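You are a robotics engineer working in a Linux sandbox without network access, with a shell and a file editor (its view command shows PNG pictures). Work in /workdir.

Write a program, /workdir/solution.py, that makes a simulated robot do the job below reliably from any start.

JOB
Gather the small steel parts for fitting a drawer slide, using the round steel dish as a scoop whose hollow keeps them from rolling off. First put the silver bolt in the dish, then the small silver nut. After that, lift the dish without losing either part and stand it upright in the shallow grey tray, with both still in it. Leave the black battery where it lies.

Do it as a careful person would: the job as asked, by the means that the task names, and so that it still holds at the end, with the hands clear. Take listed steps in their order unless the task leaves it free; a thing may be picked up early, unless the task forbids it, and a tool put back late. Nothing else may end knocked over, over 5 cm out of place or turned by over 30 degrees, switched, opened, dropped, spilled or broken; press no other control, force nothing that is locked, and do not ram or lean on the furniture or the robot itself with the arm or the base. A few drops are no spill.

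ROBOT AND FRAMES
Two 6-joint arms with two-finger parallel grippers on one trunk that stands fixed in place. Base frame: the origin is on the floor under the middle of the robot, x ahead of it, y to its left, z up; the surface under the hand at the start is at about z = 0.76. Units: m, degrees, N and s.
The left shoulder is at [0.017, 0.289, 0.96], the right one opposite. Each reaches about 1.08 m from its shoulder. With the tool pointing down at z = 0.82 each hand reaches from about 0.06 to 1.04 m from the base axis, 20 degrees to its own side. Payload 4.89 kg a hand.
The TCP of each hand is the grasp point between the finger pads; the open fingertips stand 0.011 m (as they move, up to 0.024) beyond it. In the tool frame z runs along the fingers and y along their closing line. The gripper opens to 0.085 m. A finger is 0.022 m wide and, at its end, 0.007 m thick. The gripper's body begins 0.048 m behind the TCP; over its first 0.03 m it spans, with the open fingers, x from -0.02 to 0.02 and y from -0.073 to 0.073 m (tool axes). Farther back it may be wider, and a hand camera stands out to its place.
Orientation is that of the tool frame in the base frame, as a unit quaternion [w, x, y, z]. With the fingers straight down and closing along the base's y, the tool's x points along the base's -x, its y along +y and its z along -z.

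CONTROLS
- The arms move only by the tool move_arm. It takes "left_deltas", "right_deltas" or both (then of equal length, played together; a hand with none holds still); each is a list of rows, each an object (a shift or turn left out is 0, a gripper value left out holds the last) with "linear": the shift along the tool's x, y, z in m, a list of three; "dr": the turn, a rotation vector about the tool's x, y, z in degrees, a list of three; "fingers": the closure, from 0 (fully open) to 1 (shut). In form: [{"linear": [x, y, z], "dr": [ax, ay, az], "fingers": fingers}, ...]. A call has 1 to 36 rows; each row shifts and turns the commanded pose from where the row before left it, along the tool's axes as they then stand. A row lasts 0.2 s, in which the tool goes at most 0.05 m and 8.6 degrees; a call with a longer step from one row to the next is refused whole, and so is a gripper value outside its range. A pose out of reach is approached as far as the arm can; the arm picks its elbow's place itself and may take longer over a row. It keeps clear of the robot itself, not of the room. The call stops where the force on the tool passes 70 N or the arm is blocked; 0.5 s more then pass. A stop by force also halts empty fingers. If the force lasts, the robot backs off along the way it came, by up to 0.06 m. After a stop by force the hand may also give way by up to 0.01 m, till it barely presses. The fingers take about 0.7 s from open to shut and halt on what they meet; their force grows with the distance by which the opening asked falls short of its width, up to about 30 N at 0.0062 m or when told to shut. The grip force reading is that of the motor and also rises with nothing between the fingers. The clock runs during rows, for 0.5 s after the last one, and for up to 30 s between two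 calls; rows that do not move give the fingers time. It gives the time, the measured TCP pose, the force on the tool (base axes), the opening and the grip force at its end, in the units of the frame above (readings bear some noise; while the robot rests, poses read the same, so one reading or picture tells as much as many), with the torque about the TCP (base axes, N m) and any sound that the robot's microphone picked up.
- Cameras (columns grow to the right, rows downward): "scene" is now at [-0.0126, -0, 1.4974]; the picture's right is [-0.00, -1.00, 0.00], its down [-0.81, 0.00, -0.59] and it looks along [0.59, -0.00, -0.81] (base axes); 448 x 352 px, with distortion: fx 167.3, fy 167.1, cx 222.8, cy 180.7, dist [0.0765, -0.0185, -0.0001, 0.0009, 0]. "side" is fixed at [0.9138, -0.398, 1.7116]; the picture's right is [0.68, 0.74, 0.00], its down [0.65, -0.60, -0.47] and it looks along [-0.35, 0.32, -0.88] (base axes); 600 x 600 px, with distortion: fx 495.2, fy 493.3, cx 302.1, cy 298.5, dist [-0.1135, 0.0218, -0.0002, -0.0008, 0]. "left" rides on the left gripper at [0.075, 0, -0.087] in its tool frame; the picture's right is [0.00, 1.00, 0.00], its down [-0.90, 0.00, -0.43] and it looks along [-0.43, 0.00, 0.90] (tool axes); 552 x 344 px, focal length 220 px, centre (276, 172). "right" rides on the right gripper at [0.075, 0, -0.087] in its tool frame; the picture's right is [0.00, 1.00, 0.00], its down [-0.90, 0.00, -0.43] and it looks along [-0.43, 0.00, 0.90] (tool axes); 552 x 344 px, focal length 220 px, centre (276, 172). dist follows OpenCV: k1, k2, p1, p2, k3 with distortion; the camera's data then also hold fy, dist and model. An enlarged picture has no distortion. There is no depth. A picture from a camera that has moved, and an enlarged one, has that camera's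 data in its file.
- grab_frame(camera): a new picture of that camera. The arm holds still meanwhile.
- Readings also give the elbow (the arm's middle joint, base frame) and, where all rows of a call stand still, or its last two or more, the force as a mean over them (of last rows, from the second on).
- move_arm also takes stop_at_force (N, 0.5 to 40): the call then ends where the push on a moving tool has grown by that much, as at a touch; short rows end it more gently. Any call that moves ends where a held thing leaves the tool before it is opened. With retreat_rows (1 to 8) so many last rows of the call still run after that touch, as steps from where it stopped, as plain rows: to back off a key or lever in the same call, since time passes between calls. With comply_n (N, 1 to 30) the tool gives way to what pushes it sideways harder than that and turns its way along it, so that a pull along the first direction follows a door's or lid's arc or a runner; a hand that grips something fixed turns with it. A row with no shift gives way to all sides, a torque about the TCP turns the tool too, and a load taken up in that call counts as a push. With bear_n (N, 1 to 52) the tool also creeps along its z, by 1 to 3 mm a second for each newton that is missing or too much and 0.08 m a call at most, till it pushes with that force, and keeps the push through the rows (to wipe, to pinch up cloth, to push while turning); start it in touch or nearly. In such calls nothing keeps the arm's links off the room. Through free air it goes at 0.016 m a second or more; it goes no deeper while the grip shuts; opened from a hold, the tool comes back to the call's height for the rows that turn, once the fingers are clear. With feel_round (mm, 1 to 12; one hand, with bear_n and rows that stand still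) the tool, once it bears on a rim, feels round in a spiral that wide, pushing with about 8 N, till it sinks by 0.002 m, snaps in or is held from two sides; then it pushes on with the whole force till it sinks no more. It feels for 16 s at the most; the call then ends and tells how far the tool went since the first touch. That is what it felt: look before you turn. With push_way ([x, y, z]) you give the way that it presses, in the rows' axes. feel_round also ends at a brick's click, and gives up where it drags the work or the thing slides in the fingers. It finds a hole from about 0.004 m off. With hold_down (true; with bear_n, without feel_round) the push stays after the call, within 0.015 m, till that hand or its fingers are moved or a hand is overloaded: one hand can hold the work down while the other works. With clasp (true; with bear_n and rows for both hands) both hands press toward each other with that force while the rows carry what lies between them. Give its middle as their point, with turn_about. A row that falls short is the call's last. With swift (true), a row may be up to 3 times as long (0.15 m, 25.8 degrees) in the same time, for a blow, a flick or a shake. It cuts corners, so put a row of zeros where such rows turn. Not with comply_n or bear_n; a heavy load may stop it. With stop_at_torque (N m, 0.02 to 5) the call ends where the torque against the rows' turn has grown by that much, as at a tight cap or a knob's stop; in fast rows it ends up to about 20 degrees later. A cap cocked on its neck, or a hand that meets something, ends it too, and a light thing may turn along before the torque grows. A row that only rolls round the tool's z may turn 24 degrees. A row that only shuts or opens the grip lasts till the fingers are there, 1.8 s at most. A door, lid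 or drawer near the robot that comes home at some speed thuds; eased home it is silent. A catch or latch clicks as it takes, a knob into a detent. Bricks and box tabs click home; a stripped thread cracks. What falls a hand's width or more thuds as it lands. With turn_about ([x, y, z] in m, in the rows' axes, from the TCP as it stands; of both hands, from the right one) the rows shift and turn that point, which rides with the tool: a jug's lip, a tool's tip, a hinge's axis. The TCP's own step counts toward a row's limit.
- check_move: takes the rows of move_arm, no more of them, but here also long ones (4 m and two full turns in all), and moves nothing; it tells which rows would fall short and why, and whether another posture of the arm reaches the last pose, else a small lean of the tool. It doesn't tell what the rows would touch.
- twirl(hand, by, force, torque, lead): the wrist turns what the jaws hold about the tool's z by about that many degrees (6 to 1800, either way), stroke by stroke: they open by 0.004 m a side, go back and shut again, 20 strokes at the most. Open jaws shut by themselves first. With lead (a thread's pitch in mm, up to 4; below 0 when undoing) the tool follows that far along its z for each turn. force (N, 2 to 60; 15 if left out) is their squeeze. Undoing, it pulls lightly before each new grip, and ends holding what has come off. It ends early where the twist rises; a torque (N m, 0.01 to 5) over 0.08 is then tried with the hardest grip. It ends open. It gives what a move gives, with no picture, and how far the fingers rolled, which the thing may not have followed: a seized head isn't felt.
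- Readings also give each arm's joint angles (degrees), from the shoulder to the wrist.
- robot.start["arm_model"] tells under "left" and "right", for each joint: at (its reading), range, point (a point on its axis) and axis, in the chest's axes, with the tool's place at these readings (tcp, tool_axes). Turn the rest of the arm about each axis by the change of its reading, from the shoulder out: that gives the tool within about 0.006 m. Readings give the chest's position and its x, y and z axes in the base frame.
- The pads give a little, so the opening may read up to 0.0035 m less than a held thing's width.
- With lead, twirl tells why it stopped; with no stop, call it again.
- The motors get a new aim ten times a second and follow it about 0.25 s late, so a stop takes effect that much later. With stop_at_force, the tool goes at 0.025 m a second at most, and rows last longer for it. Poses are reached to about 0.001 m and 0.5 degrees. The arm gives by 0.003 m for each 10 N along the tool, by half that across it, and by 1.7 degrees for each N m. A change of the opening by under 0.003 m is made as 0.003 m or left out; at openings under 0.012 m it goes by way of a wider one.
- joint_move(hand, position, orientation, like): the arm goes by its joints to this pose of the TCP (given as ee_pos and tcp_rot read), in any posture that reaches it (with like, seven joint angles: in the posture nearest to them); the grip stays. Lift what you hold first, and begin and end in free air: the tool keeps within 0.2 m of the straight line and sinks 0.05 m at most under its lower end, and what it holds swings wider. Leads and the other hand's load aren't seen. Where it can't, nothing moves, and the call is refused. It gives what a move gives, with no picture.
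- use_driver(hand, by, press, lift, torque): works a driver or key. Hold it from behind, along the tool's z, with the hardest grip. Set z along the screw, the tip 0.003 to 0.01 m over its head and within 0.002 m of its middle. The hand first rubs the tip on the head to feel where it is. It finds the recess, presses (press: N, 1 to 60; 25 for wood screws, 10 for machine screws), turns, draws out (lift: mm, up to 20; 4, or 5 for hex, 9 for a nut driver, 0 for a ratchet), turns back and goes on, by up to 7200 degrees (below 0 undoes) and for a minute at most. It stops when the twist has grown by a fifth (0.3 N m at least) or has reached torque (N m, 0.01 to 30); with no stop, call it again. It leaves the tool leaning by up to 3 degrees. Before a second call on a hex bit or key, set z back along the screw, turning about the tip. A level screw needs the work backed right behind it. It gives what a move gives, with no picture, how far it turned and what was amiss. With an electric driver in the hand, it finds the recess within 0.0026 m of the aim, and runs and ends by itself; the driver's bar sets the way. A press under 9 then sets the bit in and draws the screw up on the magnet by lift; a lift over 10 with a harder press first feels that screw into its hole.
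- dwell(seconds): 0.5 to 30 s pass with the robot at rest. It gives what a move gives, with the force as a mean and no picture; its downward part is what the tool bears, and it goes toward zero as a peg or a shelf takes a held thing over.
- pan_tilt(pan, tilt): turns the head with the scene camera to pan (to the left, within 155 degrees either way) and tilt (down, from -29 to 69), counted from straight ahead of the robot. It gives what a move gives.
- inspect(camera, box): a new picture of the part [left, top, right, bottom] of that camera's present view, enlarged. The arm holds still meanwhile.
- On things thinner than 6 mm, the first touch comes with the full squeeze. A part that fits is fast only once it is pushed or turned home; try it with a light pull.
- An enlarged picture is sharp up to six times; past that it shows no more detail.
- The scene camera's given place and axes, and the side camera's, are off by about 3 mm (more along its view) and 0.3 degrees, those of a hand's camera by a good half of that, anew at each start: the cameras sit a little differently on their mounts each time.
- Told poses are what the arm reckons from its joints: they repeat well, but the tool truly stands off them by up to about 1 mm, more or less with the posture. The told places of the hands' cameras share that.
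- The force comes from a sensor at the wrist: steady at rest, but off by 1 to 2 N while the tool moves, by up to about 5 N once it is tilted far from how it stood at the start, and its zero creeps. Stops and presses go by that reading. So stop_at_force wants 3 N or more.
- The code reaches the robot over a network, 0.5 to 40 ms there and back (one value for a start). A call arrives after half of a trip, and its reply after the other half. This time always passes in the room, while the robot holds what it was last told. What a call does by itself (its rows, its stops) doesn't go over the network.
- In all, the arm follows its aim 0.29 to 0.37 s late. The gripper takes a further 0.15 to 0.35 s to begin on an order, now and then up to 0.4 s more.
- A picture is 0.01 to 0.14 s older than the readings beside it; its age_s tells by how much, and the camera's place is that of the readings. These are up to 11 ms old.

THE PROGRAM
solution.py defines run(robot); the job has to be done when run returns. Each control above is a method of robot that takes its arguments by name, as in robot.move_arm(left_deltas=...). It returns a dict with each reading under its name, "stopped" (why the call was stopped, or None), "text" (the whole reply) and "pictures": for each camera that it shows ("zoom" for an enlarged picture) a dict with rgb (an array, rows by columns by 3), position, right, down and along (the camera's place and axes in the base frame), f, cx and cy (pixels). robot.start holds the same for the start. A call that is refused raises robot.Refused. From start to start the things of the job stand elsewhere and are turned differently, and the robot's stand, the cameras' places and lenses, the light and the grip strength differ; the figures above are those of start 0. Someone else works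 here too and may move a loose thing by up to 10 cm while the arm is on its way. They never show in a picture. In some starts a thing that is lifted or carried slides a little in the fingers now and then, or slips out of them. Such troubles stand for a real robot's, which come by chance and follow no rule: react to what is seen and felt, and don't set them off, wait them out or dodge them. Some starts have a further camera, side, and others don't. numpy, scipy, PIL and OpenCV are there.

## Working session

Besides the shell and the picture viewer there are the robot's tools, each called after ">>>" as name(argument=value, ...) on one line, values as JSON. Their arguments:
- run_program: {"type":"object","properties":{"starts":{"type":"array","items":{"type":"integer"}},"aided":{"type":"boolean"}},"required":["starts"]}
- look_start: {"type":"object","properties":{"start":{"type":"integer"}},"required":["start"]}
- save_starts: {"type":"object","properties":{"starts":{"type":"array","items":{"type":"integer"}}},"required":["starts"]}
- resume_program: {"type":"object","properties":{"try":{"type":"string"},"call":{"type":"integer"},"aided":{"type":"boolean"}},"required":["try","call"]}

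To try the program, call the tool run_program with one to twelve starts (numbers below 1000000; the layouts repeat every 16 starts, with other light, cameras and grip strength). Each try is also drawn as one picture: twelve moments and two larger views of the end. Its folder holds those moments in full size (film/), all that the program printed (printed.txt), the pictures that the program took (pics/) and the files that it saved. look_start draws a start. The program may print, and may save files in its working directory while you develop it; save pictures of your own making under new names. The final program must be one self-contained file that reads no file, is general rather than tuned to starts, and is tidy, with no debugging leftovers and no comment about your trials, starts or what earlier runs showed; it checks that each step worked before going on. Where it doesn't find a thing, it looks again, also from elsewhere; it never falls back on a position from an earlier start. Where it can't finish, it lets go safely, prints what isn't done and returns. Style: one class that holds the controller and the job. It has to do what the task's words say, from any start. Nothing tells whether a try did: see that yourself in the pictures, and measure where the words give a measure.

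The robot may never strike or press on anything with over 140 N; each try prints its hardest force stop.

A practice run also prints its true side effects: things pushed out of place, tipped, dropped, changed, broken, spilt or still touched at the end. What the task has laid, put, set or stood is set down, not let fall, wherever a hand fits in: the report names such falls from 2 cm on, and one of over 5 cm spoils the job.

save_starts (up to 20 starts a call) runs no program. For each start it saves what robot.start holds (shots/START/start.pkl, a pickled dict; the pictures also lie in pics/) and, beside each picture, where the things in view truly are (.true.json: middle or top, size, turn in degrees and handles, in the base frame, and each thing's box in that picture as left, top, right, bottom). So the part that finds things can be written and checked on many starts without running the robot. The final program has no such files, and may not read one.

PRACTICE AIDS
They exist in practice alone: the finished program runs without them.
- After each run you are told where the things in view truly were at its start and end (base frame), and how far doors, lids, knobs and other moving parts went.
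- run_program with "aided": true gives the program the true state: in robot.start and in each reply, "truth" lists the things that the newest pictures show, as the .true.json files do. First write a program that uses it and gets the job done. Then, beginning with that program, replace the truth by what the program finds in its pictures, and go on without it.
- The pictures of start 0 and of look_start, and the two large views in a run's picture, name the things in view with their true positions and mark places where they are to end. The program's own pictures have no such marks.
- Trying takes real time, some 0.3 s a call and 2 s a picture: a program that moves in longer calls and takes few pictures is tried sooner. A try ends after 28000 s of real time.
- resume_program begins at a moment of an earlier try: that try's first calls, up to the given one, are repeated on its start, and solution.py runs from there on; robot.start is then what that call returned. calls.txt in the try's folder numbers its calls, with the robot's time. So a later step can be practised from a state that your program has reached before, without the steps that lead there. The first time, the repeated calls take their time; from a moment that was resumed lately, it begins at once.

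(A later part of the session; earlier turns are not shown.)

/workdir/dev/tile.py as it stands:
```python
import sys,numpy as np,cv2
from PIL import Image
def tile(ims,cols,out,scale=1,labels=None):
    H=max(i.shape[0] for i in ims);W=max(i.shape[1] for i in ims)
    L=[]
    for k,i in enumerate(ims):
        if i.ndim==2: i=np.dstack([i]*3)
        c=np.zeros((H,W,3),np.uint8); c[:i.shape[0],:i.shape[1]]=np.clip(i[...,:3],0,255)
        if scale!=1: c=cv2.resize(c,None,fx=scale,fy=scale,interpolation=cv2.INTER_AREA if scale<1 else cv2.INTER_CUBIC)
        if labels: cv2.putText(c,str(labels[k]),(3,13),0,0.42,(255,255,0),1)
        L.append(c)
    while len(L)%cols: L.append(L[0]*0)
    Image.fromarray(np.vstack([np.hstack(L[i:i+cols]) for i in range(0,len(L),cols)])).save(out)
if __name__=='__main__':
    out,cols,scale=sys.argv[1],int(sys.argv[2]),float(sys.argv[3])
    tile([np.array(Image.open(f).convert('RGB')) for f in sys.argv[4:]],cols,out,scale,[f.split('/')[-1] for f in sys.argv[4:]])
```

```bash
cd /workdir && cat dev/debug.py dev/mk.sh && ls runs | tail -20
```

```text
# ---- development wrapper
import traceback, time as _time
_log = open('log.txt', 'w')
def L(*a):
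    print(*a, file=_log, flush=True)
def _f(v):
    if isinstance(v, (complex, np.complexfloating)): return '(%.4f,%.4f)' % (v.real, v.imag)
    if isinstance(v, (float, np.floating)): return '%.3f' % v
    if isinstance(v, np.ndarray): return '[' + ' '.join(('%.4f' if i < 3 else '%.0f') % x for i, x in enumerate(v.ravel()[:8])) + ']'
    if isinstance(v, dict): return 'pic#%s' % v.get('n') if 'rgb' in v else '{' + ','.join(f'{k}:{_f(x)}' for k, x in v.items()) + '}'
    if isinstance(v, (list, tuple)): return '(' + ', '.join(_f(x) for x in v) + ')'
    return str(v)
_depth = [0]; _n = [0]; _truth = {}
def _wrap(name, enter=False):
    f = getattr(Job, name)
    def g(self, *a, **k):
        if enter: L('  ' * _depth[0] + '>', name, _f(a), _f(k) if k else '', 't=%.1f' % self.now['t']); _depth[0] += 1
        try: r = f(self, *a, **k)
        finally:
            if enter: _depth[0] -= 1
        if not enter: L('  ' * _depth[0] + name, _f(a), _f(k) if k else '', '->', _f(r)[:170])
        elif r is not None: L('  ' * _depth[0] + '<', name, _f(r))
        return r
    setattr(Job, name, g)
for _name in dir(Job):
    if _name in ('survey', 'look_into_dish', 'pick', 'bring_over_dish', 'lay_in_dish', 'carry_dish', 'dish_stands_in_tray', 'search', 'look_at', 'let_go', 'grip_dish', 'stand_dish'): _wrap(_name, True)
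    if _name in ('match', 'find_wall', 'plan_dish_carry', 'fit_rim', 'detour'): _wrap(_name)
_call = Job.call
def _call2(self, control, **k):
    r = _call(self, control, **k); _n[0] += 1
    for p in r.get('pictures', {}).values(): p['n'] = _n[0]
    if control == 'move_arm':
        h = self.hand; rows = k[h + '_deltas']
        snd = [l for l in r['text'].split('\n') if 'sound' in l.lower() or 'thud' in l.lower() or 'heard' in l.lower()]
        L('  ' * _depth[0] + '#%d t=%.1f' % (_n[0], r['t']), h[0], len(rows), 'rows', _f(self.pose()), 'w', r[h + '_width'], 'F', r[h + '_force'], (r['stopped'] or '')[:75], *snd)
    for t in r.get('truth', []):
        if 'centre' in t and 'tilt' in t:
            v = (t['centre'], t['yaw'], t['tilt'])
            if _truth.get(t['name']) != v: L('  ' * _depth[0] + '   TRUE', t['name'], *v)
            _truth[t['name']] = v
    return r
Job.call = _call2
def run(robot):
    t0 = _time.process_time()
    Job(robot).run()
    L('cpu', _time.process_time() - t0)
#!/bin/sh
cd /workdir; cat dev/main.py dev/debug.py $@ > solution.py; python3 -m py_compile solution.py
003_start0
004_start6
005_start14
005_start7
006_start14
007_start100
007_start101
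007_start102
007_start103
007_start104
007_start105
007_start106
007_start107
```

```bash
cd /workdir && sed -n 290,485p dev/main.py
```

```text
            return None
        passes = [start + (local + 1j * sign * keep_off) * ahead for sign in (1, -1)]
        return min(passes, key=lambda at: abs(at - start) + abs(goal - at) + 10 * max(0, 0.48 - at.real))

    # ------------------------------------------------------------------ poses and reach

    @staticmethod
    def unit(angle):
        return np.exp(1j * np.radians(angle))

    @staticmethod
    def wrap(angle):
        return (angle + 180) % 360 - 180

    @staticmethod
    def place_of(pose):
        return complex(pose[0], pose[1])

    @staticmethod
    def raised(pose, height):
        return np.array([pose[0], pose[1], height, *pose[3:]])

    @staticmethod
    def axes_of(pose):
        lean = cv2.Rodrigues(np.radians([pose[4], pose[5], 0.0]))[0]
        return lean @ cv2.Rodrigues(np.radians([0.0, 0.0, pose[3]]))[0] @ DOWN

    def pose(self, hand=None):
        hand = hand or self.hand
        axes = Rotation.from_quat(np.roll(self.now[hand + "_tcp_rot"], -1)).as_matrix()
        lean = np.cross([0, 0, -1], axes[:, 2]) / np.sinc(np.arccos(min(1, -axes[2, 2])) / np.pi)
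        upright = cv2.Rodrigues(-lean)[0] @ axes @ DOWN
        angles = np.degrees([np.arctan2(upright[1, 0], upright[0, 0]), lean[0], lean[1]])
        return np.concatenate([self.now[hand + "_ee_pos"], angles])

    def tip_pose(self, at, level, yaw, pitch, roll):
        """Fingertips on a surface; pitch points them ahead (of the camera), roll to the left."""
        lean = (roll - 1j * pitch) * self.unit(yaw)
        pose = np.array([at.real, at.imag, level, yaw, lean.real, lean.imag])
        pose[:3] -= (TIP - 0.005) * self.axes_of(pose)[:, 2]
        pose[2] += 0.005 + 0.011 * np.sin(np.radians(abs(pitch))) + 0.023 * np.sin(np.radians(abs(roll)))
        return pose

    def rim_pose(self, at, level, side, back=-0.004):
        """Fingers along the wall of a dish that stands at this place, one inside and one outside."""
        yaw, sign = side
        rim = at + RIM_RADIUS * 1j * sign * self.unit(yaw)
        lean = -sign * WALL_LEAN * self.unit(yaw)
        pose = np.array([rim.real, rim.imag, level + RIM_HEIGHT, yaw, lean.real, lean.imag])
        pose[:3] -= back * self.axes_of(pose)[:, 2]
        return pose

    def base_of(self, hand):
        return self.place_of(self.arms[hand]["point"][0])

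    def chain(self, hand, joints):
        """Points and axes of an arm's joints, and the tool's place and axes, at these joint angles."""
        arm = self.arms[hand]
        turn, shift = np.transpose(self.now["chest axes"]), np.array(self.now["chest position"])
        points, axes = [], []
        for point, axis, angle in zip(arm["point"], arm["axis"], np.radians(joints - arm["at"])):
            points.append(turn @ point + shift)
            axes.append(turn @ axis)
            step = cv2.Rodrigues(axis * angle)[0]
            turn, shift = turn @ step, shift + turn @ (point - step @ point)
        return np.array(points), np.array(axes), turn @ arm["tcp"] + shift, turn @ arm["tool_axes"].T

    def links(self, hand, pose):
        """Balls (x, y, z, radius) round the elbow, wrist and hand at this pose; None if it is out of reach."""
        arm = self.arms[hand]
        low, high = (arm["range"] + np.outer([5, 5, 0, 13, 5, 5, 10], [1, -1])).T
        joints, goal = arm["at"].copy(), self.axes_of(pose)
        for _ in range(30):
            points, axes, tcp, tool = self.chain(hand, joints)
            miss = np.concatenate([pose[:3] - tcp, cv2.Rodrigues(goal @ tool.T)[0].ravel()])
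            if np.linalg.norm(miss) < 0.001:
                hand_points = tcp + np.array([[0, 0, -0.24], [0, 0, -0.12], CAMERA, [0, 0.03, -0.04],
                                              [0, -0.03, -0.04]]) @ tool.T
                radii = [0.07, 0.07, 0.06, 0.06, 0.045, 0.035, 0.03, 0.03]
                return np.column_stack([np.vstack([points[3:6], hand_points]), radii])
            jacobian = np.hstack([np.cross(axes, tcp - points), axes]).T
            step = jacobian.T @ np.linalg.solve(jacobian @ jacobian.T + 1e-4 * np.eye(6), miss)
            joints = np.clip(joints + np.degrees(step) * min(1, 0.5 / np.abs(step).max()), low, high)
        return None

    def reaches(self, hand, *poses):
        """Whether the arm gets to all these poses, clear of the side wall and of the other, parked arm."""
        other = self.links(OTHER[hand], np.array(PARK[OTHER[hand]]))
        for pose in poses:
            balls = self.links(hand, pose) if abs(pose[3]) < 150 else None
            if balls is None:
                return False
            gaps = np.linalg.norm(balls[:, None, :3] - other[:, :3], axis=2) - balls[:, 3:] - other[:, 3]
            if gaps.min() < 0.05:
                return False
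            if self.wall and (self.off_wall(balls[:, 0] + 1j * balls[:, 1]) < balls[:, 3] - 0.01).any():
                return False
        return True

    def off_wall(self, at):
        foot, normal = self.wall
        return ((at - foot) / normal).real

    # ------------------------------------------------------------------ moving

    def call(self, control, **arguments):
        reply = getattr(self.robot, control)(**arguments)
        self.now.update(reply)
        return reply

    def move(self, *poses, speed=0.2, opening=None, touch=None):
        """Go straight through these poses. Gives the reason if the move was stopped."""
        path = [self.pose()]
        for goal in poses:
            way = np.asarray(goal) - path[-1]
            angle = abs(way[3]) + np.hypot(way[4], way[5])
            count = int(max(np.linalg.norm(way[:3]) / (0.2 * speed), angle / min(8, 50 * speed + 2))) + 1
            path += list(path[-1] + np.outer(np.arange(1, count + 1) / count, way))
        rows = []
        for before, after in zip(path, path[1:]):
            axes = self.axes_of(before)
            rows.append({"linear": (axes.T @ (after[:3] - before[:3])).tolist(),
                         "dr": np.degrees(cv2.Rodrigues(axes.T @ self.axes_of(after))[0].ravel()).tolist()})
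        if opening is not None:
            rows[0]["fingers"] = 1 - opening / FULL_OPENING
        options = {"stop_at_force": touch} if touch else {}
        self.parked.discard(self.hand)
        for first in range(0, len(rows), 36):
            stopped = self.call("move_arm", **{self.hand + "_deltas": rows[first:first + 36]}, **options)["stopped"]
            if stopped:
                return stopped
        if np.linalg.norm(self.pose()[:3] - path[-1][:3]) > 0.015:
            raise RuntimeError(f"the {self.hand} arm fell short of its goal")
        return None

    def travel(self, goal, opening=None):
        """Move through free air, over everything on the bench."""
        now, goal = self.pose(), np.asarray(goal, float)
        poses = [goal]
        if abs(self.place_of(goal) - self.place_of(now)) > 0.01 or abs(goal[3] - now[3]) > 10:
            poses = [self.raised(pose, TRAVEL) for pose in (now, goal) if pose[2] < TRAVEL - 0.005] + poses
        stopped = self.move(*poses, opening=None if self.held else opening)
        if stopped and (not self.held or self.holds()):
            raise RuntimeError(f"the {self.hand} hand met something")

    def carry(self, goal, keep_off, speed):
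        """Lift the held thing to the goal's height and carry it there. False if it was lost on the way."""
        now = self.pose()
        poses = [self.raised(now, max(now[2], goal[2])), goal]
        start, end = self.place_of(now), self.place_of(goal)
        past = self.detour(start, end, keep_off)
        if past is not None:
            share = abs(past - start) / (abs(past - start) + abs(end - past))
            between = np.array([past.real, past.imag, *(poses[0] + share * (goal - poses[0]))[2:]])
            if self.reaches(self.hand, between):
                poses.insert(1, between)
        stopped = self.move(*poses, speed=speed)
        if not self.holds():
            return False
        if stopped:
            raise RuntimeError(f"the {self.held} met something")
        return True

    def take(self, hand):
        """Work with this hand from now on, with the other one out of its way."""
        self.park(OTHER[hand])
        self.hand = hand

    def park(self, hand):
        if hand not in self.parked:
            self.hand = hand
            self.travel(PARK[hand], opening=FULL_OPENING)
            self.parked.add(hand)

    def set_opening(self, opening):
        self.call("move_arm", **{self.hand + "_deltas": [{"fingers": 1 - opening / FULL_OPENING}]})

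    def grip(self, name, opening):
        """Shut the fingers; open them again unless their gap is that of the thing."""
        self.set_opening(0)
        least, most = HELD_WIDTH[name]
        if least < self.now[self.hand + "_width"] < most:
            self.held = name
        else:
            self.set_opening(opening)
        return self.held is not None

    def holds(self):
        """Whether the thing is still in the fingers. If not, it is to be looked for under the hand."""
        if self.held and self.now[self.hand + "_width"] < 0.0015:
            self.things[self.held].update(at=self.place_of(self.pose()), level=BENCH)
            self.held = None
            self.withdraw()
        return self.held is not None

    def release(self, opening=None):
```

>>> run_program(starts=[0,1,6,13], aided=true)

```text
start 0: the program ran to its end; ended at 306 s after 494 calls; force stops 0; side effects: none; picture: runs/008_start0/film.png
truly, at the start (base frame, m): bolt middle [0.58, -0.262, 0.769], turned -144.0 degrees; steel dish middle [0.743, -0.215, 0.784], turned -171.0 degrees; nut middle [0.647, -0.382, 0.764], turned 150.0 degrees; bench tray top [0.694, 0.336, 0.763], turned -54.0 degrees; old tape strip middle [0.623, -0.485, 0.763]; battery middle [0.834, -0.03, 0.767], turned -90.0 degrees; bench tray middle [0.694, 0.336, 0.771], turned -54.0 degrees
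truly, at the end (base frame, m): bolt middle [0.58, -0.262, 0.769], turned -144.0 degrees; steel dish middle [0.743, -0.215, 0.784], turned -171.0 degrees; nut middle [0.647, -0.382, 0.764], turned 150.0 degrees; bench tray top [0.694, 0.336, 0.763], turned -54.0 degrees
Not done: the bolt in the dish, the nut in the dish, the dish in the tray (too many attempts failed).

start 1: the program ran to its end; ended at 353 s after 512 calls; force stops 0; side effects: none; picture: runs/008_start1/film.png
truly, at the start (base frame, m): bolt middle [0.55, -0.427, 0.769], turned -12.0 degrees; steel dish middle [0.452, -0.134, 0.784], turned -84.0 degrees; nut middle [0.79, -0.149, 0.764], turned 11.0 degrees; bench tray top [0.596, 0.168, 0.763], turned -71.0 degrees; old tape strip middle [0.673, -0.535, 0.763]; bench tray middle [0.596, 0.168, 0.771], turned -71.0 degrees; battery middle [0.78, -0.199, 0.767], turned -90.0 degrees
truly, at the end (base frame, m): bolt middle [0.498, -0.487, 0.769], turned -11.0 degrees; steel dish middle [0.452, -0.134, 0.784], turned -84.0 degrees; nut middle [0.79, -0.149, 0.764], turned 11.0 degrees; bench tray top [0.596, 0.168, 0.763], turned -71.0 degrees
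Not done: the bolt in the dish, the nut in the dish, the dish in the tray (too many attempts failed).

start 6: the program ran to its end; ended at 451 s after 730 calls; force stops 0; side effects: none; picture: runs/008_start6/film.png
truly, at the start (base frame, m): bolt middle [0.581, -0.152, 0.769], turned 107.0 degrees; steel dish middle [0.383, -0.012, 0.784], turned 153.0 degrees; nut middle [0.781, -0.186, 0.764], turned -11.0 degrees; bench tray top [0.488, 0.415, 0.763], turned 177.0 degrees; bench tray middle [0.488, 0.415, 0.771], turned 177.0 degrees; old tape strip middle [0.573, -0.435, 0.763]; battery middle [0.769, 0.02, 0.767], turned -90.0 degrees
truly, at the end (base frame, m): bolt middle [0.379, -0.017, 0.773], turned 115.0 degrees; steel dish middle [0.383, -0.012, 0.784], turned 153.0 degrees; nut middle [0.781, -0.186, 0.764], turned -11.0 degrees; bench tray top [0.488, 0.415, 0.763], turned 177.0 degrees; bench tray middle [0.488, 0.415, 0.771], turned 177.0 degrees; old tape strip middle [0.573, -0.435, 0.763]
Not done: the nut in the dish, the dish in the tray (too many attempts failed).

start 13: the program ran to its end; ended at 138 s after 135 calls; force stops 0; side effects: none; picture: runs/008_start13/film.png
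truly, at the start (base frame, m): bolt middle [0.631, -0.49, 0.769], turned -175.0 degrees; steel dish middle [0.462, -0.406, 0.784], turned -41.0 degrees; nut middle [0.633, -0.359, 0.764], turned 142.0 degrees; bench tray top [0.629, 0.082, 0.763], turned 41.0 degrees; old tape strip middle [0.573, -0.485, 0.763]; bench tray middle [0.629, 0.082, 0.771], turned 41.0 degrees
truly, at the end (base frame, m): bolt middle [0.62, 0.087, 0.772], turned 41.0 degrees; steel dish middle [0.631, 0.083, 0.787], turned -104.0 degrees; nut middle [0.638, 0.07, 0.771], turned 62.0 degrees; bench tray top [0.629, 0.082, 0.763], turned 41.0 degrees
Done: the dish stands in the tray with the bolt and the nut in it.
```

```bash
cd /workdir && head -120 runs/008_start0/log.txt | cut -c1-230
```

```text
> survey ()  t=0.0
  #1 t=3.7 l 15 rows [0.3599 0.5996 1.1200 0 -0 -0] w 0.0852 F [-0.2, -0.6, 0.2] 
     TRUE bolt [0.58, -0.262, 0.769] -144.0 0
     TRUE steel dish [0.743, -0.215, 0.784] -171.0 0
     TRUE nut [0.647, -0.382, 0.764] 150.0 0
  #2 t=5.4 r 5 rows [0.6198 -0.2998 1.1000 -0 -0 0] w 0.0852 F [-0.3, 0.2, -0.2] 
  find_wall (pic#3)  -> ((0.4642,-0.6360), (0.0000,1.0000))
  > search ((dish, tray, bolt, nut), (0.6000,-0.2000)) {also:(battery)} t=5.4
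    #4 t=7.2 r 5 rows [0.6481 -0.1099 1.0504 0 0 -0] w 0.0852 F [0.1, 0.0, 0.2] 
       TRUE battery [0.834, -0.03, 0.767] -90.0 0
    match (pic#5, dish, None, None, 0.760)  -> ((0.665, (0.7382,-0.2113), 0.694))
    match (pic#5, tray, None, None, 0.760)  -> ((0.399, (0.7018,0.3247), 125.955))
    match (pic#6, bolt) {count:3} -> ((0.181, (0.6015,-0.2404), 33.877), (0.103, (0.5917,0.0159), 150.749), (0.098, (0.6798,-0.2542), 27.177))
    match (pic#6, nut) {count:3} -> ((0.429, (0.5983,-0.0389), 53.762), (0.248, (0.5944,-0.2405), 35.492), (0.174, (0.6580,-0.0986), 48.669))
    match (pic#7, nut, (0.5983,-0.0389), 0.030, 0.760)  -> ((0.425, (0.5986,-0.0390), 16.348))
    match (pic#6, battery) {count:3} -> ((0.222, (0.6901,-0.2552), 281.127), (0.210, (0.5921,-0.0212), 293.106), (0.210, (0.6676,-0.2216), 0.000))
    match (pic#8, bolt) {count:3} -> ((0.393, (0.8305,-0.0257), 89.946), (0.259, (0.8302,-0.0016), 93.166), (0.242, (0.7813,-0.2145), 96.748))
    match (pic#9, bolt, (0.8305,-0.0257), 0.030, 0.760)  -> ((0.342, (0.8308,-0.0256), 90.109))
    match (pic#8, nut) {count:3} -> ((0.267, (0.8348,-0.0110), 11.282), (0.231, (0.8255,-0.0540), 47.474), (0.216, (0.8341,-0.0253), -4.227))
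    match (pic#8, battery) {count:3} -> ((0.515, (0.8305,-0.0253), 270.000), (0.301, (0.8370,-0.2399), 260.648), (0.245, (0.7558,-0.1625), 348.842))
    match (pic#10, battery, (0.8305,-0.0253), 0.030, 0.760)  -> ((0.606, (0.8306,-0.0270), 269.543))
    #11 t=10.0 r 6 rows [0.6493 -0.3304 1.0503 0 0 0] w 0.0852 F [-0.5, 0.3, 0.5] 
    match (pic#12, tray, None, None, 0.760)  -> ((0.251, (1.0383,0.3693), 137.950))
    match (pic#13, bolt) {count:3} -> ((0.672, (0.5755,-0.2618), 36.851), (0.672, (0.5755,-0.2618), 36.962), (0.672, (0.5754,-0.2619), 36.902))
    match (pic#14, bolt, (0.5755,-0.2618), 0.030, 0.760)  -> ((0.782, (0.5754,-0.2615), 37.086))
    match (pic#13, nut) {count:3} -> ((0.790, (0.6444,-0.3794), 29.147), (0.435, (0.5993,-0.2282), 39.204), (0.222, (0.6887,-0.3257), 38.108))
    match (pic#15, nut, (0.6444,-0.3794), 0.030, 0.760)  -> ((0.736, (0.6444,-0.3794), 29.012))
    #16 t=12.5 r 7 rows [0.5180 -0.1098 1.0503 -0 -0 0] w 0.0852 F [0.4, 0.1, -0.1] 
    match (pic#17, tray, None, None, 0.760)  -> ((0.529, (0.7008,0.3269), 126.639))
> look_into_dish ()  t=12.5
  > look_at (dish, 0)  t=12.5
    #18 t=15.1 r 8 rows [0.7793 -0.2111 0.9507 0 0 0] w 0.0852 F [-0.5, -1.0, -0.1] 
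    match (pic#19, dish, (0.7382,-0.2113), 0.150, 0.760)  -> ((0.676, (0.7408,-0.2125), 0.682))
  < look_at pic#19
  match (pic#20, bolt, (0.7408,-0.2125), 0.045, 0.764)  -> ((0.248, (0.7325,-0.2543), 162.402))
  match (pic#20, nut, (0.7408,-0.2125), 0.045, 0.764)  -> ((0.121, (0.7533,-0.2484), 13.621))
> pick (bolt)  t=15.1
  #21 t=17.2 r 6 rows [0.5763 -0.2615 0.8789 37 0 -1] w 0.0321 F [0.5, -0.4, -0.2] 
  match (pic#23, bolt, (0.5754,-0.2615), 0.030, 0.760)  -> ((0.562, (0.5746,-0.2621), 38.234))
  #24 t=18.3 r 2 rows [0.5741 -0.2619 0.8119 38 0 0] w 0.0321 F [0.2, -0.1, 0.5] 
  match (pic#26, bolt, (0.5746,-0.2621), 0.030, 0.760)  -> ((0.373, (0.5741,-0.2627), 37.960))
  > search ((bolt), (0.5746,-0.2621))  t=18.3
    #27 t=20.5 r 7 rows [0.6488 -0.3296 1.0504 -0 0 -0] w 0.0849 F [-0.3, 0.0, -0.4] 
    match (pic#29, bolt) {count:3} -> ((0.683, (0.5756,-0.2615), 37.720), (0.683, (0.5757,-0.2615), 37.687), (0.683, (0.5758,-0.2614), 37.715))
    match (pic#30, bolt, (0.5756,-0.2615), 0.030, 0.760)  -> ((0.783, (0.5760,-0.2612), 37.674))
  #31 t=22.8 r 7 rows [0.5760 -0.2622 0.8118 37 -0 0] w 0.0315 F [-0.2, 0.0, -0.2] 
  match (pic#33, bolt, (0.5760,-0.2612), 0.030, 0.760)  -> ((0.304, (0.5700,-0.2656), 39.131))
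  > search ((bolt), (0.5760,-0.2612))  t=22.8
    #34 t=24.9 r 7 rows [0.6475 -0.3306 1.0496 0 0 -0] w 0.0849 F [0.0, -0.1, 0.0] 
    match (pic#36, bolt) {count:3} -> ((0.700, (0.5760,-0.2612), 37.887), (0.700, (0.5760,-0.2611), 37.879), (0.700, (0.5760,-0.2612), 37.941))
    match (pic#37, bolt, (0.5760,-0.2612), 0.030, 0.760)  -> ((0.787, (0.5754,-0.2617), 37.589))
  #38 t=27.2 r 7 rows [0.5758 -0.2618 0.8121 38 -0 0] w 0.0321 F [-0.1, -0.3, 0.5] 
  match (pic#40, bolt, (0.5754,-0.2617), 0.030, 0.760)  -> ((0.315, (0.5745,-0.2624), 38.084))
  > search ((bolt), (0.5754,-0.2617))  t=27.2
    #41 t=29.4 r 7 rows [0.6488 -0.3305 1.0504 0 0 0] w 0.0852 F [0.1, -0.3, 0.1] 
    match (pic#43, bolt) {count:3} -> ((0.708, (0.5761,-0.2612), 37.008), (0.708, (0.5761,-0.2611), 36.991), (0.708, (0.5761,-0.2611), 37.129))
    match (pic#44, bolt, (0.5761,-0.2612), 0.030, 0.760)  -> ((0.786, (0.5754,-0.2616), 37.326))
  #45 t=31.6 r 7 rows [0.5759 -0.2611 0.8113 37 -0 -0] w 0.0324 F [-0.3, 0.0, 0.1] 
  match (pic#47, bolt, (0.5754,-0.2616), 0.030, 0.760)  -> ((0.307, (0.5711,-0.2650), 39.099))
  > search ((bolt), (0.5754,-0.2616))  t=31.6
    #48 t=33.8 r 7 rows [0.6494 -0.3303 1.0500 0 0 0] w 0.0852 F [-0.4, 0.3, 0.1] 
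    match (pic#50, bolt) {count:3} -> ((0.705, (0.5761,-0.2612), 36.833), (0.705, (0.5761,-0.2612), 36.997), (0.705, (0.5761,-0.2612), 36.850))
    match (pic#51, bolt, (0.5761,-0.2612), 0.030, 0.760)  -> ((0.769, (0.5748,-0.2620), 37.245))
< pick False
> look_into_dish ()  t=33.8
  > look_at (dish, 0)  t=33.8
    #52 t=35.8 r 6 rows [0.7817 -0.2116 0.9501 0 -0 0] w 0.0852 F [0.4, 0.0, 0.2] 
    match (pic#53, dish, (0.7408,-0.2125), 0.150, 0.760)  -> ((0.680, (0.7407,-0.2124), 0.519))
  < look_at pic#53
  match (pic#54, bolt, (0.7407,-0.2124), 0.045, 0.764)  -> ((0.246, (0.7326,-0.2549), 160.017))
  match (pic#54, nut, (0.7407,-0.2124), 0.045, 0.764)  -> ((0.127, (0.7500,-0.2493), 11.341))
> pick (bolt)  t=35.8
  #55 t=37.8 r 6 rows [0.5739 -0.2622 0.8809 37 0 -0] w 0.0324 F [0.0, 0.3, 0.2] 
  match (pic#57, bolt, (0.5748,-0.2620), 0.030, 0.760)  -> ((0.578, (0.5758,-0.2616), 37.466))
  #58 t=39.0 r 2 rows [0.5756 -0.2621 0.8113 37 0 0] w 0.0324 F [0.2, 0.2, 1.0] 
  match (pic#60, bolt, (0.5758,-0.2616), 0.030, 0.760)  -> ((0.307, (0.5708,-0.2651), 39.372))
  > search ((bolt), (0.5758,-0.2616))  t=39.0
    #61 t=41.1 r 7 rows [0.6487 -0.3289 1.0509 0 -0 -0] w 0.0852 F [-0.1, 0.3, 0.0] 
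    match (pic#63, bolt) {count:3} -> ((0.731, (0.5758,-0.2617), 37.479), (0.731, (0.5758,-0.2617), 37.482), (0.730, (0.5756,-0.2619), 37.659))
    match (pic#64, bolt, (0.5758,-0.2617), 0.030, 0.760)  -> ((0.781, (0.5758,-0.2615), 37.595))
  #65 t=43.4 r 7 rows [0.5761 -0.2616 0.8119 38 -0 0] w 0.0321 F [0.1, 0.1, -0.2] 
  match (pic#67, bolt, (0.5758,-0.2615), 0.030, 0.760)  -> ((0.378, (0.5729,-0.2634), 38.698))
  > search ((bolt), (0.5758,-0.2615))  t=43.4
    #68 t=45.6 r 7 rows [0.6472 -0.3308 1.0501 -0 -0 -0] w 0.0852 F [-0.8, 0.4, 0.1] 
    match (pic#70, bolt) {count:3} -> ((0.690, (0.5759,-0.2614), 37.290), (0.690, (0.5759,-0.2614), 37.296), (0.690, (0.5758,-0.2614), 37.320))
    match (pic#71, bolt, (0.5759,-0.2614), 0.030, 0.760)  -> ((0.788, (0.5759,-0.2614), 37.728))
  #72 t=47.8 r 7 rows [0.5760 -0.2614 0.8123 38 0 -0] w 0.0315 F [0.7, -0.4, 1.0] 
  match (pic#74, bolt, (0.5759,-0.2614), 0.030, 0.760)  -> ((0.382, (0.5742,-0.2626), 38.807))
  > search ((bolt), (0.5759,-0.2614))  t=47.8
    #75 t=50.0 r 7 rows [0.6488 -0.3290 1.0498 0 -0 0] w 0.0852 F [0.2, 0.1, -0.6] 
    match (pic#77, bolt) {count:3} -> ((0.682, (0.5759,-0.2610), 36.468), (0.682, (0.5759,-0.2610), 36.558), (0.682, (0.5759,-0.2610), 36.466))
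    match (pic#78, bolt, (0.5759,-0.2610), 0.030, 0.760)  -> ((0.783, (0.5757,-0.2610), 37.333))
  #79 t=52.3 r 7 rows [0.5762 -0.2606 0.8123 37 -0 -0] w 0.0324 F [-0.1, -0.7, 1.1] 
  match (pic#81, bolt, (0.5757,-0.2610), 0.030, 0.760)  -> ((0.332, (0.5747,-0.2624), 39.366))
  > search ((bolt), (0.5757,-0.2610))  t=52.3
    #82 t=54.4 r 7 rows [0.6496 -0.3314 1.0494 -0 0 0] w 0.0852 F [-0.2, 0.1, 0.0] 
    match (pic#84, bolt) {count:3} -> ((0.661, (0.5739,-0.2627), 37.186), (0.661, (0.5739,-0.2627), 37.251), (0.661, (0.5741,-0.2626), 37.414))
    match (pic#85, bolt, (0.5739,-0.2627), 0.030, 0.760)  -> ((0.785, (0.5757,-0.2611), 37.712))
< pick False
> look_into_dish ()  t=54.4
  > look_at (dish, 0)  t=54.4
    #86 t=56.5 r 6 rows [0.7812 -0.2126 0.9508 0 0 0] w 0.0852 F [0.8, -0.1, -0.1] 
    match (pic#87, dish, (0.7407,-0.2124), 0.150, 0.760)  -> ((0.674, (0.7405,-0.2123), 0.957))
  < look_at pic#87
  match (pic#88, bolt, (0.7405,-0.2123), 0.045, 0.764)  -> ((0.258, (0.7313,-0.2546), 159.626))
  match (pic#88, nut, (0.7405,-0.2123), 0.045, 0.764)  -> ((0.125, (0.7523,-0.2484), 14.795))
> pick (bolt)  t=56.5
  #89 t=58.5 r 6 rows [0.5760 -0.2619 0.8793 38 -0 -0] w 0.0321 F [0.3, 0.6, 0.4] 
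  match (pic#91, bolt, (0.5757,-0.2611), 0.030, 0.760)  -> ((0.521, (0.5739,-0.2629), 38.186))
  #92 t=59.6 r 2 rows [0.5737 -0.2625 0.8124 38 0 0] w 0.0321 F [0.7, -0.2, 0.3] 
  match (pic#94, bolt, (0.5739,-0.2629), 0.030, 0.760)  -> ((0.361, (0.5707,-0.2652), 38.633))
  > search ((bolt), (0.5739,-0.2629))  t=59.6
    #95 t=61.8 r 7 rows [0.6491 -0.3292 1.0500 0 0 -0] w 0.0852 F [0.3, 0.1, 0.0] 
    match (pic#97, bolt) {count:3} -> ((0.684, (0.5758,-0.2615), 36.802), (0.684, (0.5758,-0.2615), 36.830), (0.684, (0.5759,-0.2614), 36.925))
    match (pic#98, bolt, (0.5758,-0.2615), 0.030, 0.760)  -> ((0.807, (0.5758,-0.2614), 37.650))
  #99 t=64.1 r 7 rows [0.5749 -0.2626 0.8115 37 -0 0] w 0.0321 F [0.4, 0.4, -0.2] 
  match (pic#101, bolt, (0.5758,-0.2614), 0.030, 0.760)  -> ((0.291, (0.5751,-0.2616), 38.735))
  > search ((bolt), (0.5758,-0.2614))  t=64.1
    #102 t=66.2 r 7 rows [0.6474 -0.3295 1.0511 0 0 -0] w 0.0852 F [-0.1, 0.1, 0.1] 
    match (pic#104, bolt) {count:3} -> ((0.727, (0.5759,-0.2614), 37.133), (0.727, (0.5760,-0.2614), 37.137), (0.134, (0.6188,-0.4525), 84.791))
```

View /workdir/runs/008_start13/film.png

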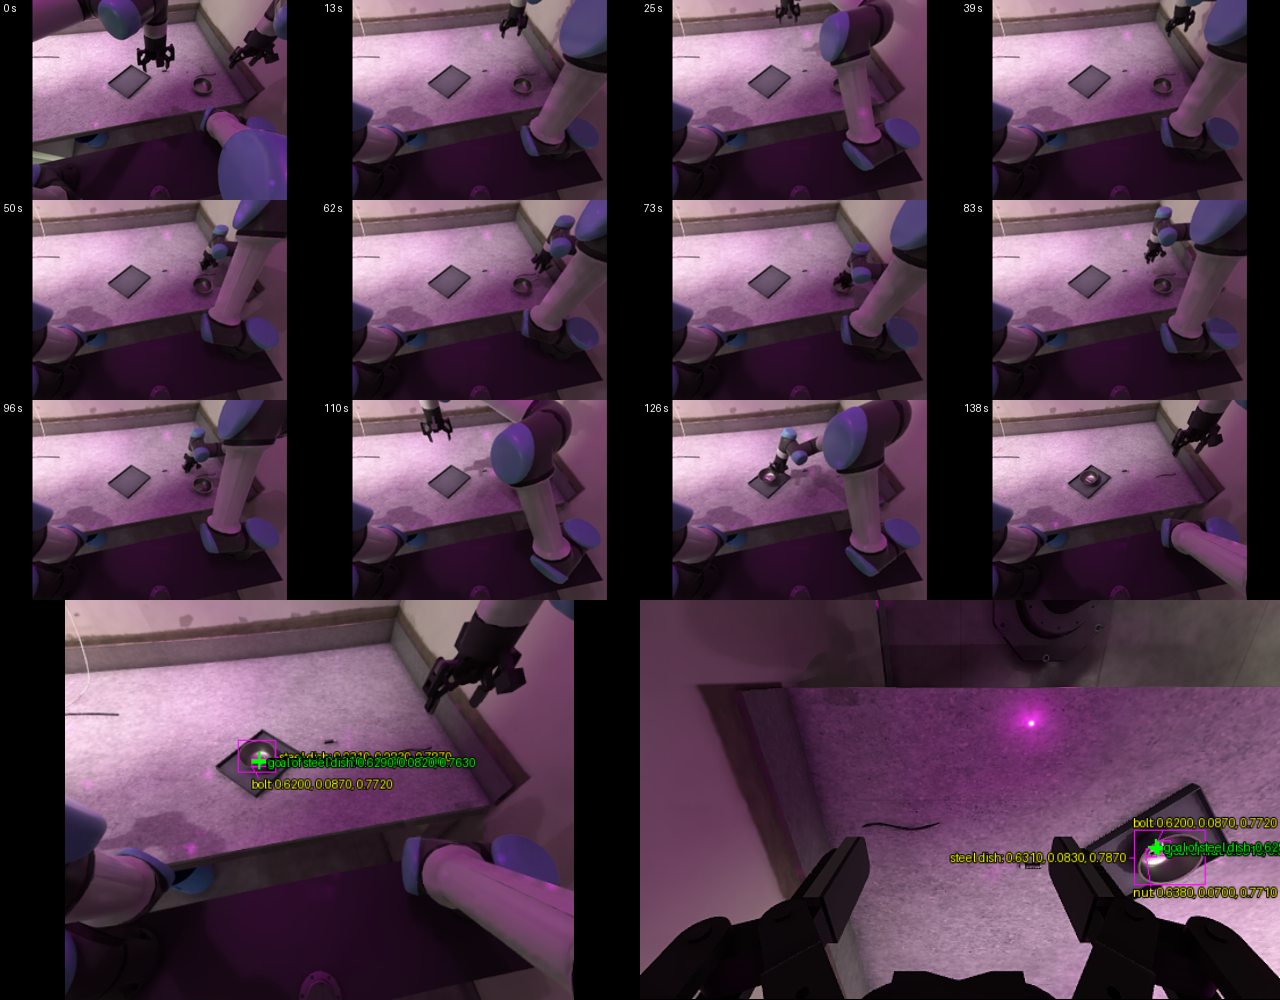

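```bash
cd /workdir && ls runs/008_start0/pics | head -40; cat runs/008_start0/calls.txt | head -30
```

```text
000_left.json
000_left.png
000_right.json
000_right.png
000_scene.json
000_scene.png
000_side.json
000_side.png
004_right.json
004_right.png
006_right.json
006_right.png
007_zoom.json
007_zoom.png
008_zoom.json
008_zoom.png
009_zoom.json
009_zoom.png
010_zoom.json
010_zoom.png
011_zoom.json
011_zoom.png
013_right.json
013_right.png
014_zoom.json
014_zoom.png
015_zoom.json
015_zoom.png
016_zoom.json
016_zoom.png
019_right.json
019_right.png
021_right.json
021_right.png
022_zoom.json
022_zoom.png
024_right.json
024_right.png
025_zoom.json
025_zoom.png
1 3.7 s move_arm
2 5.4 s move_arm
3 5.4 s grab_frame
4 7.2 s move_arm
5 7.2 s grab_frame
6 7.6 s inspect
7 7.7 s inspect
8 7.8 s inspect
9 7.9 s inspect
10 8.1 s inspect
11 10.0 s move_arm
12 10.0 s grab_frame
13 10.2 s inspect
14 10.3 s inspect
15 10.4 s inspect
16 12.5 s move_arm
17 12.5 s grab_frame
18 15.1 s move_arm
19 15.1 s grab_frame
20 15.1 s inspect
21 17.2 s move_arm
22 17.2 s grab_frame
23 17.2 s inspect
24 18.3 s move_arm
25 18.4 s grab_frame
26 18.4 s inspect
27 20.5 s move_arm
28 20.5 s grab_frame
29 20.5 s inspect
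30 20.6 s inspect
```

```bash
cd /workdir && P=runs/008_start0/pics; python3 dev/tile.py v/a.png 2 1 $P/016_zoom.png $P/022_zoom.png $P/024_right.png $P/025_zoom.png $P/027_right.png $P/028_zoom.png; ls $P | sed -n 40,50p; cat $P/028_zoom.json
```

```text
025_zoom.png
028_right.json
028_right.png
029_zoom.json
029_zoom.png
031_right.json
031_right.png
032_zoom.json
032_zoom.png
033_zoom.json
033_zoom.pngTraceback (most recent call last):
  File "/workdir/dev/tile.py", line 16, in <module>
    tile([np.array(Image.open(f).convert('RGB')) for f in sys.argv[4:]],cols,out,scale,[f.split('/')[-1] for f in sys.argv[4:]])
                   ~~~~~~~~~~^^^
    fp = builtins.open(filename, "rb")
FileNotFoundError: [Errno 2] No such file or directory: 'runs/008_start0/pics/027_right.png'
cat: runs/008_start0/pics/028_zoom.json: No such file or directory
```

View /workdir/v/a.png

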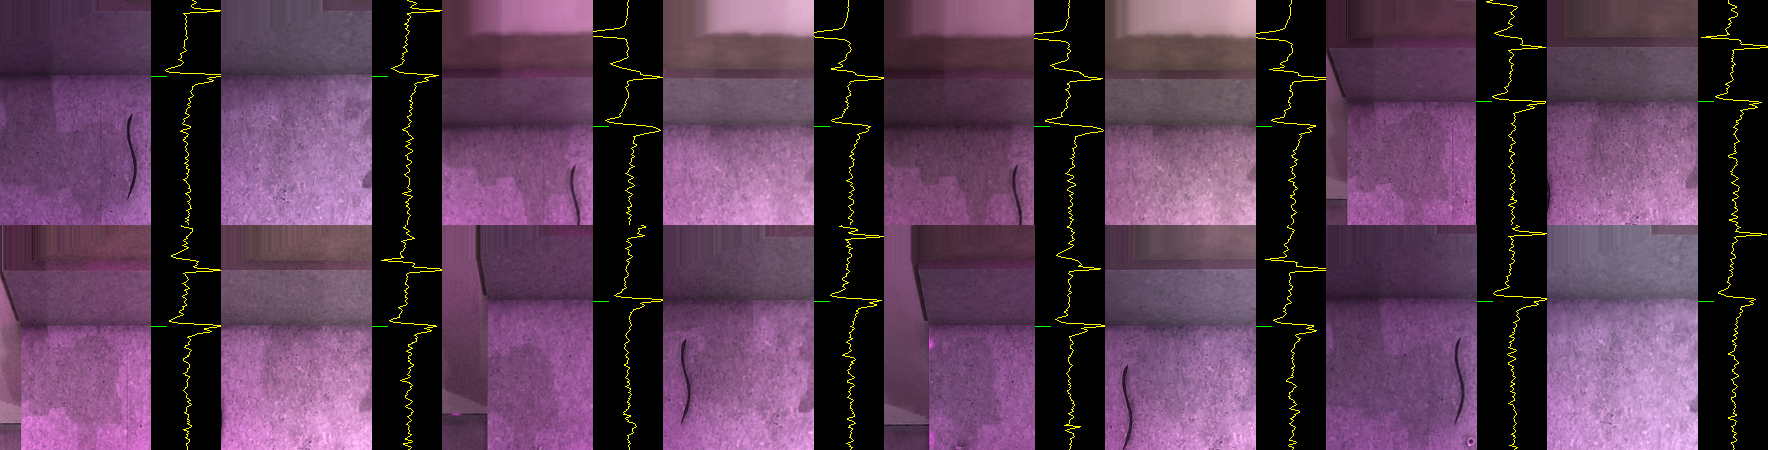

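```bash
cd /workdir && P=runs/008_start0/pics; python3 dev/tile.py v/a.png 2 1 $P/015_zoom.png $P/022_zoom.png $P/024_right.png $P/025_zoom.png $P/028_right.png $P/029_zoom.png; cat $P/029_zoom.json
```

```text
{"position": [0.5149, -0.3076, 0.8988], "right": [-0.6201, 0.7846, 0.0044], "down": [0.7101, 0.5589, 0.4283], "along": [0.3336, 0.2687, -0.9036], "f": 473.6, "cx": 280.3, "cy": 178.4, "age_s": 0.047}
```

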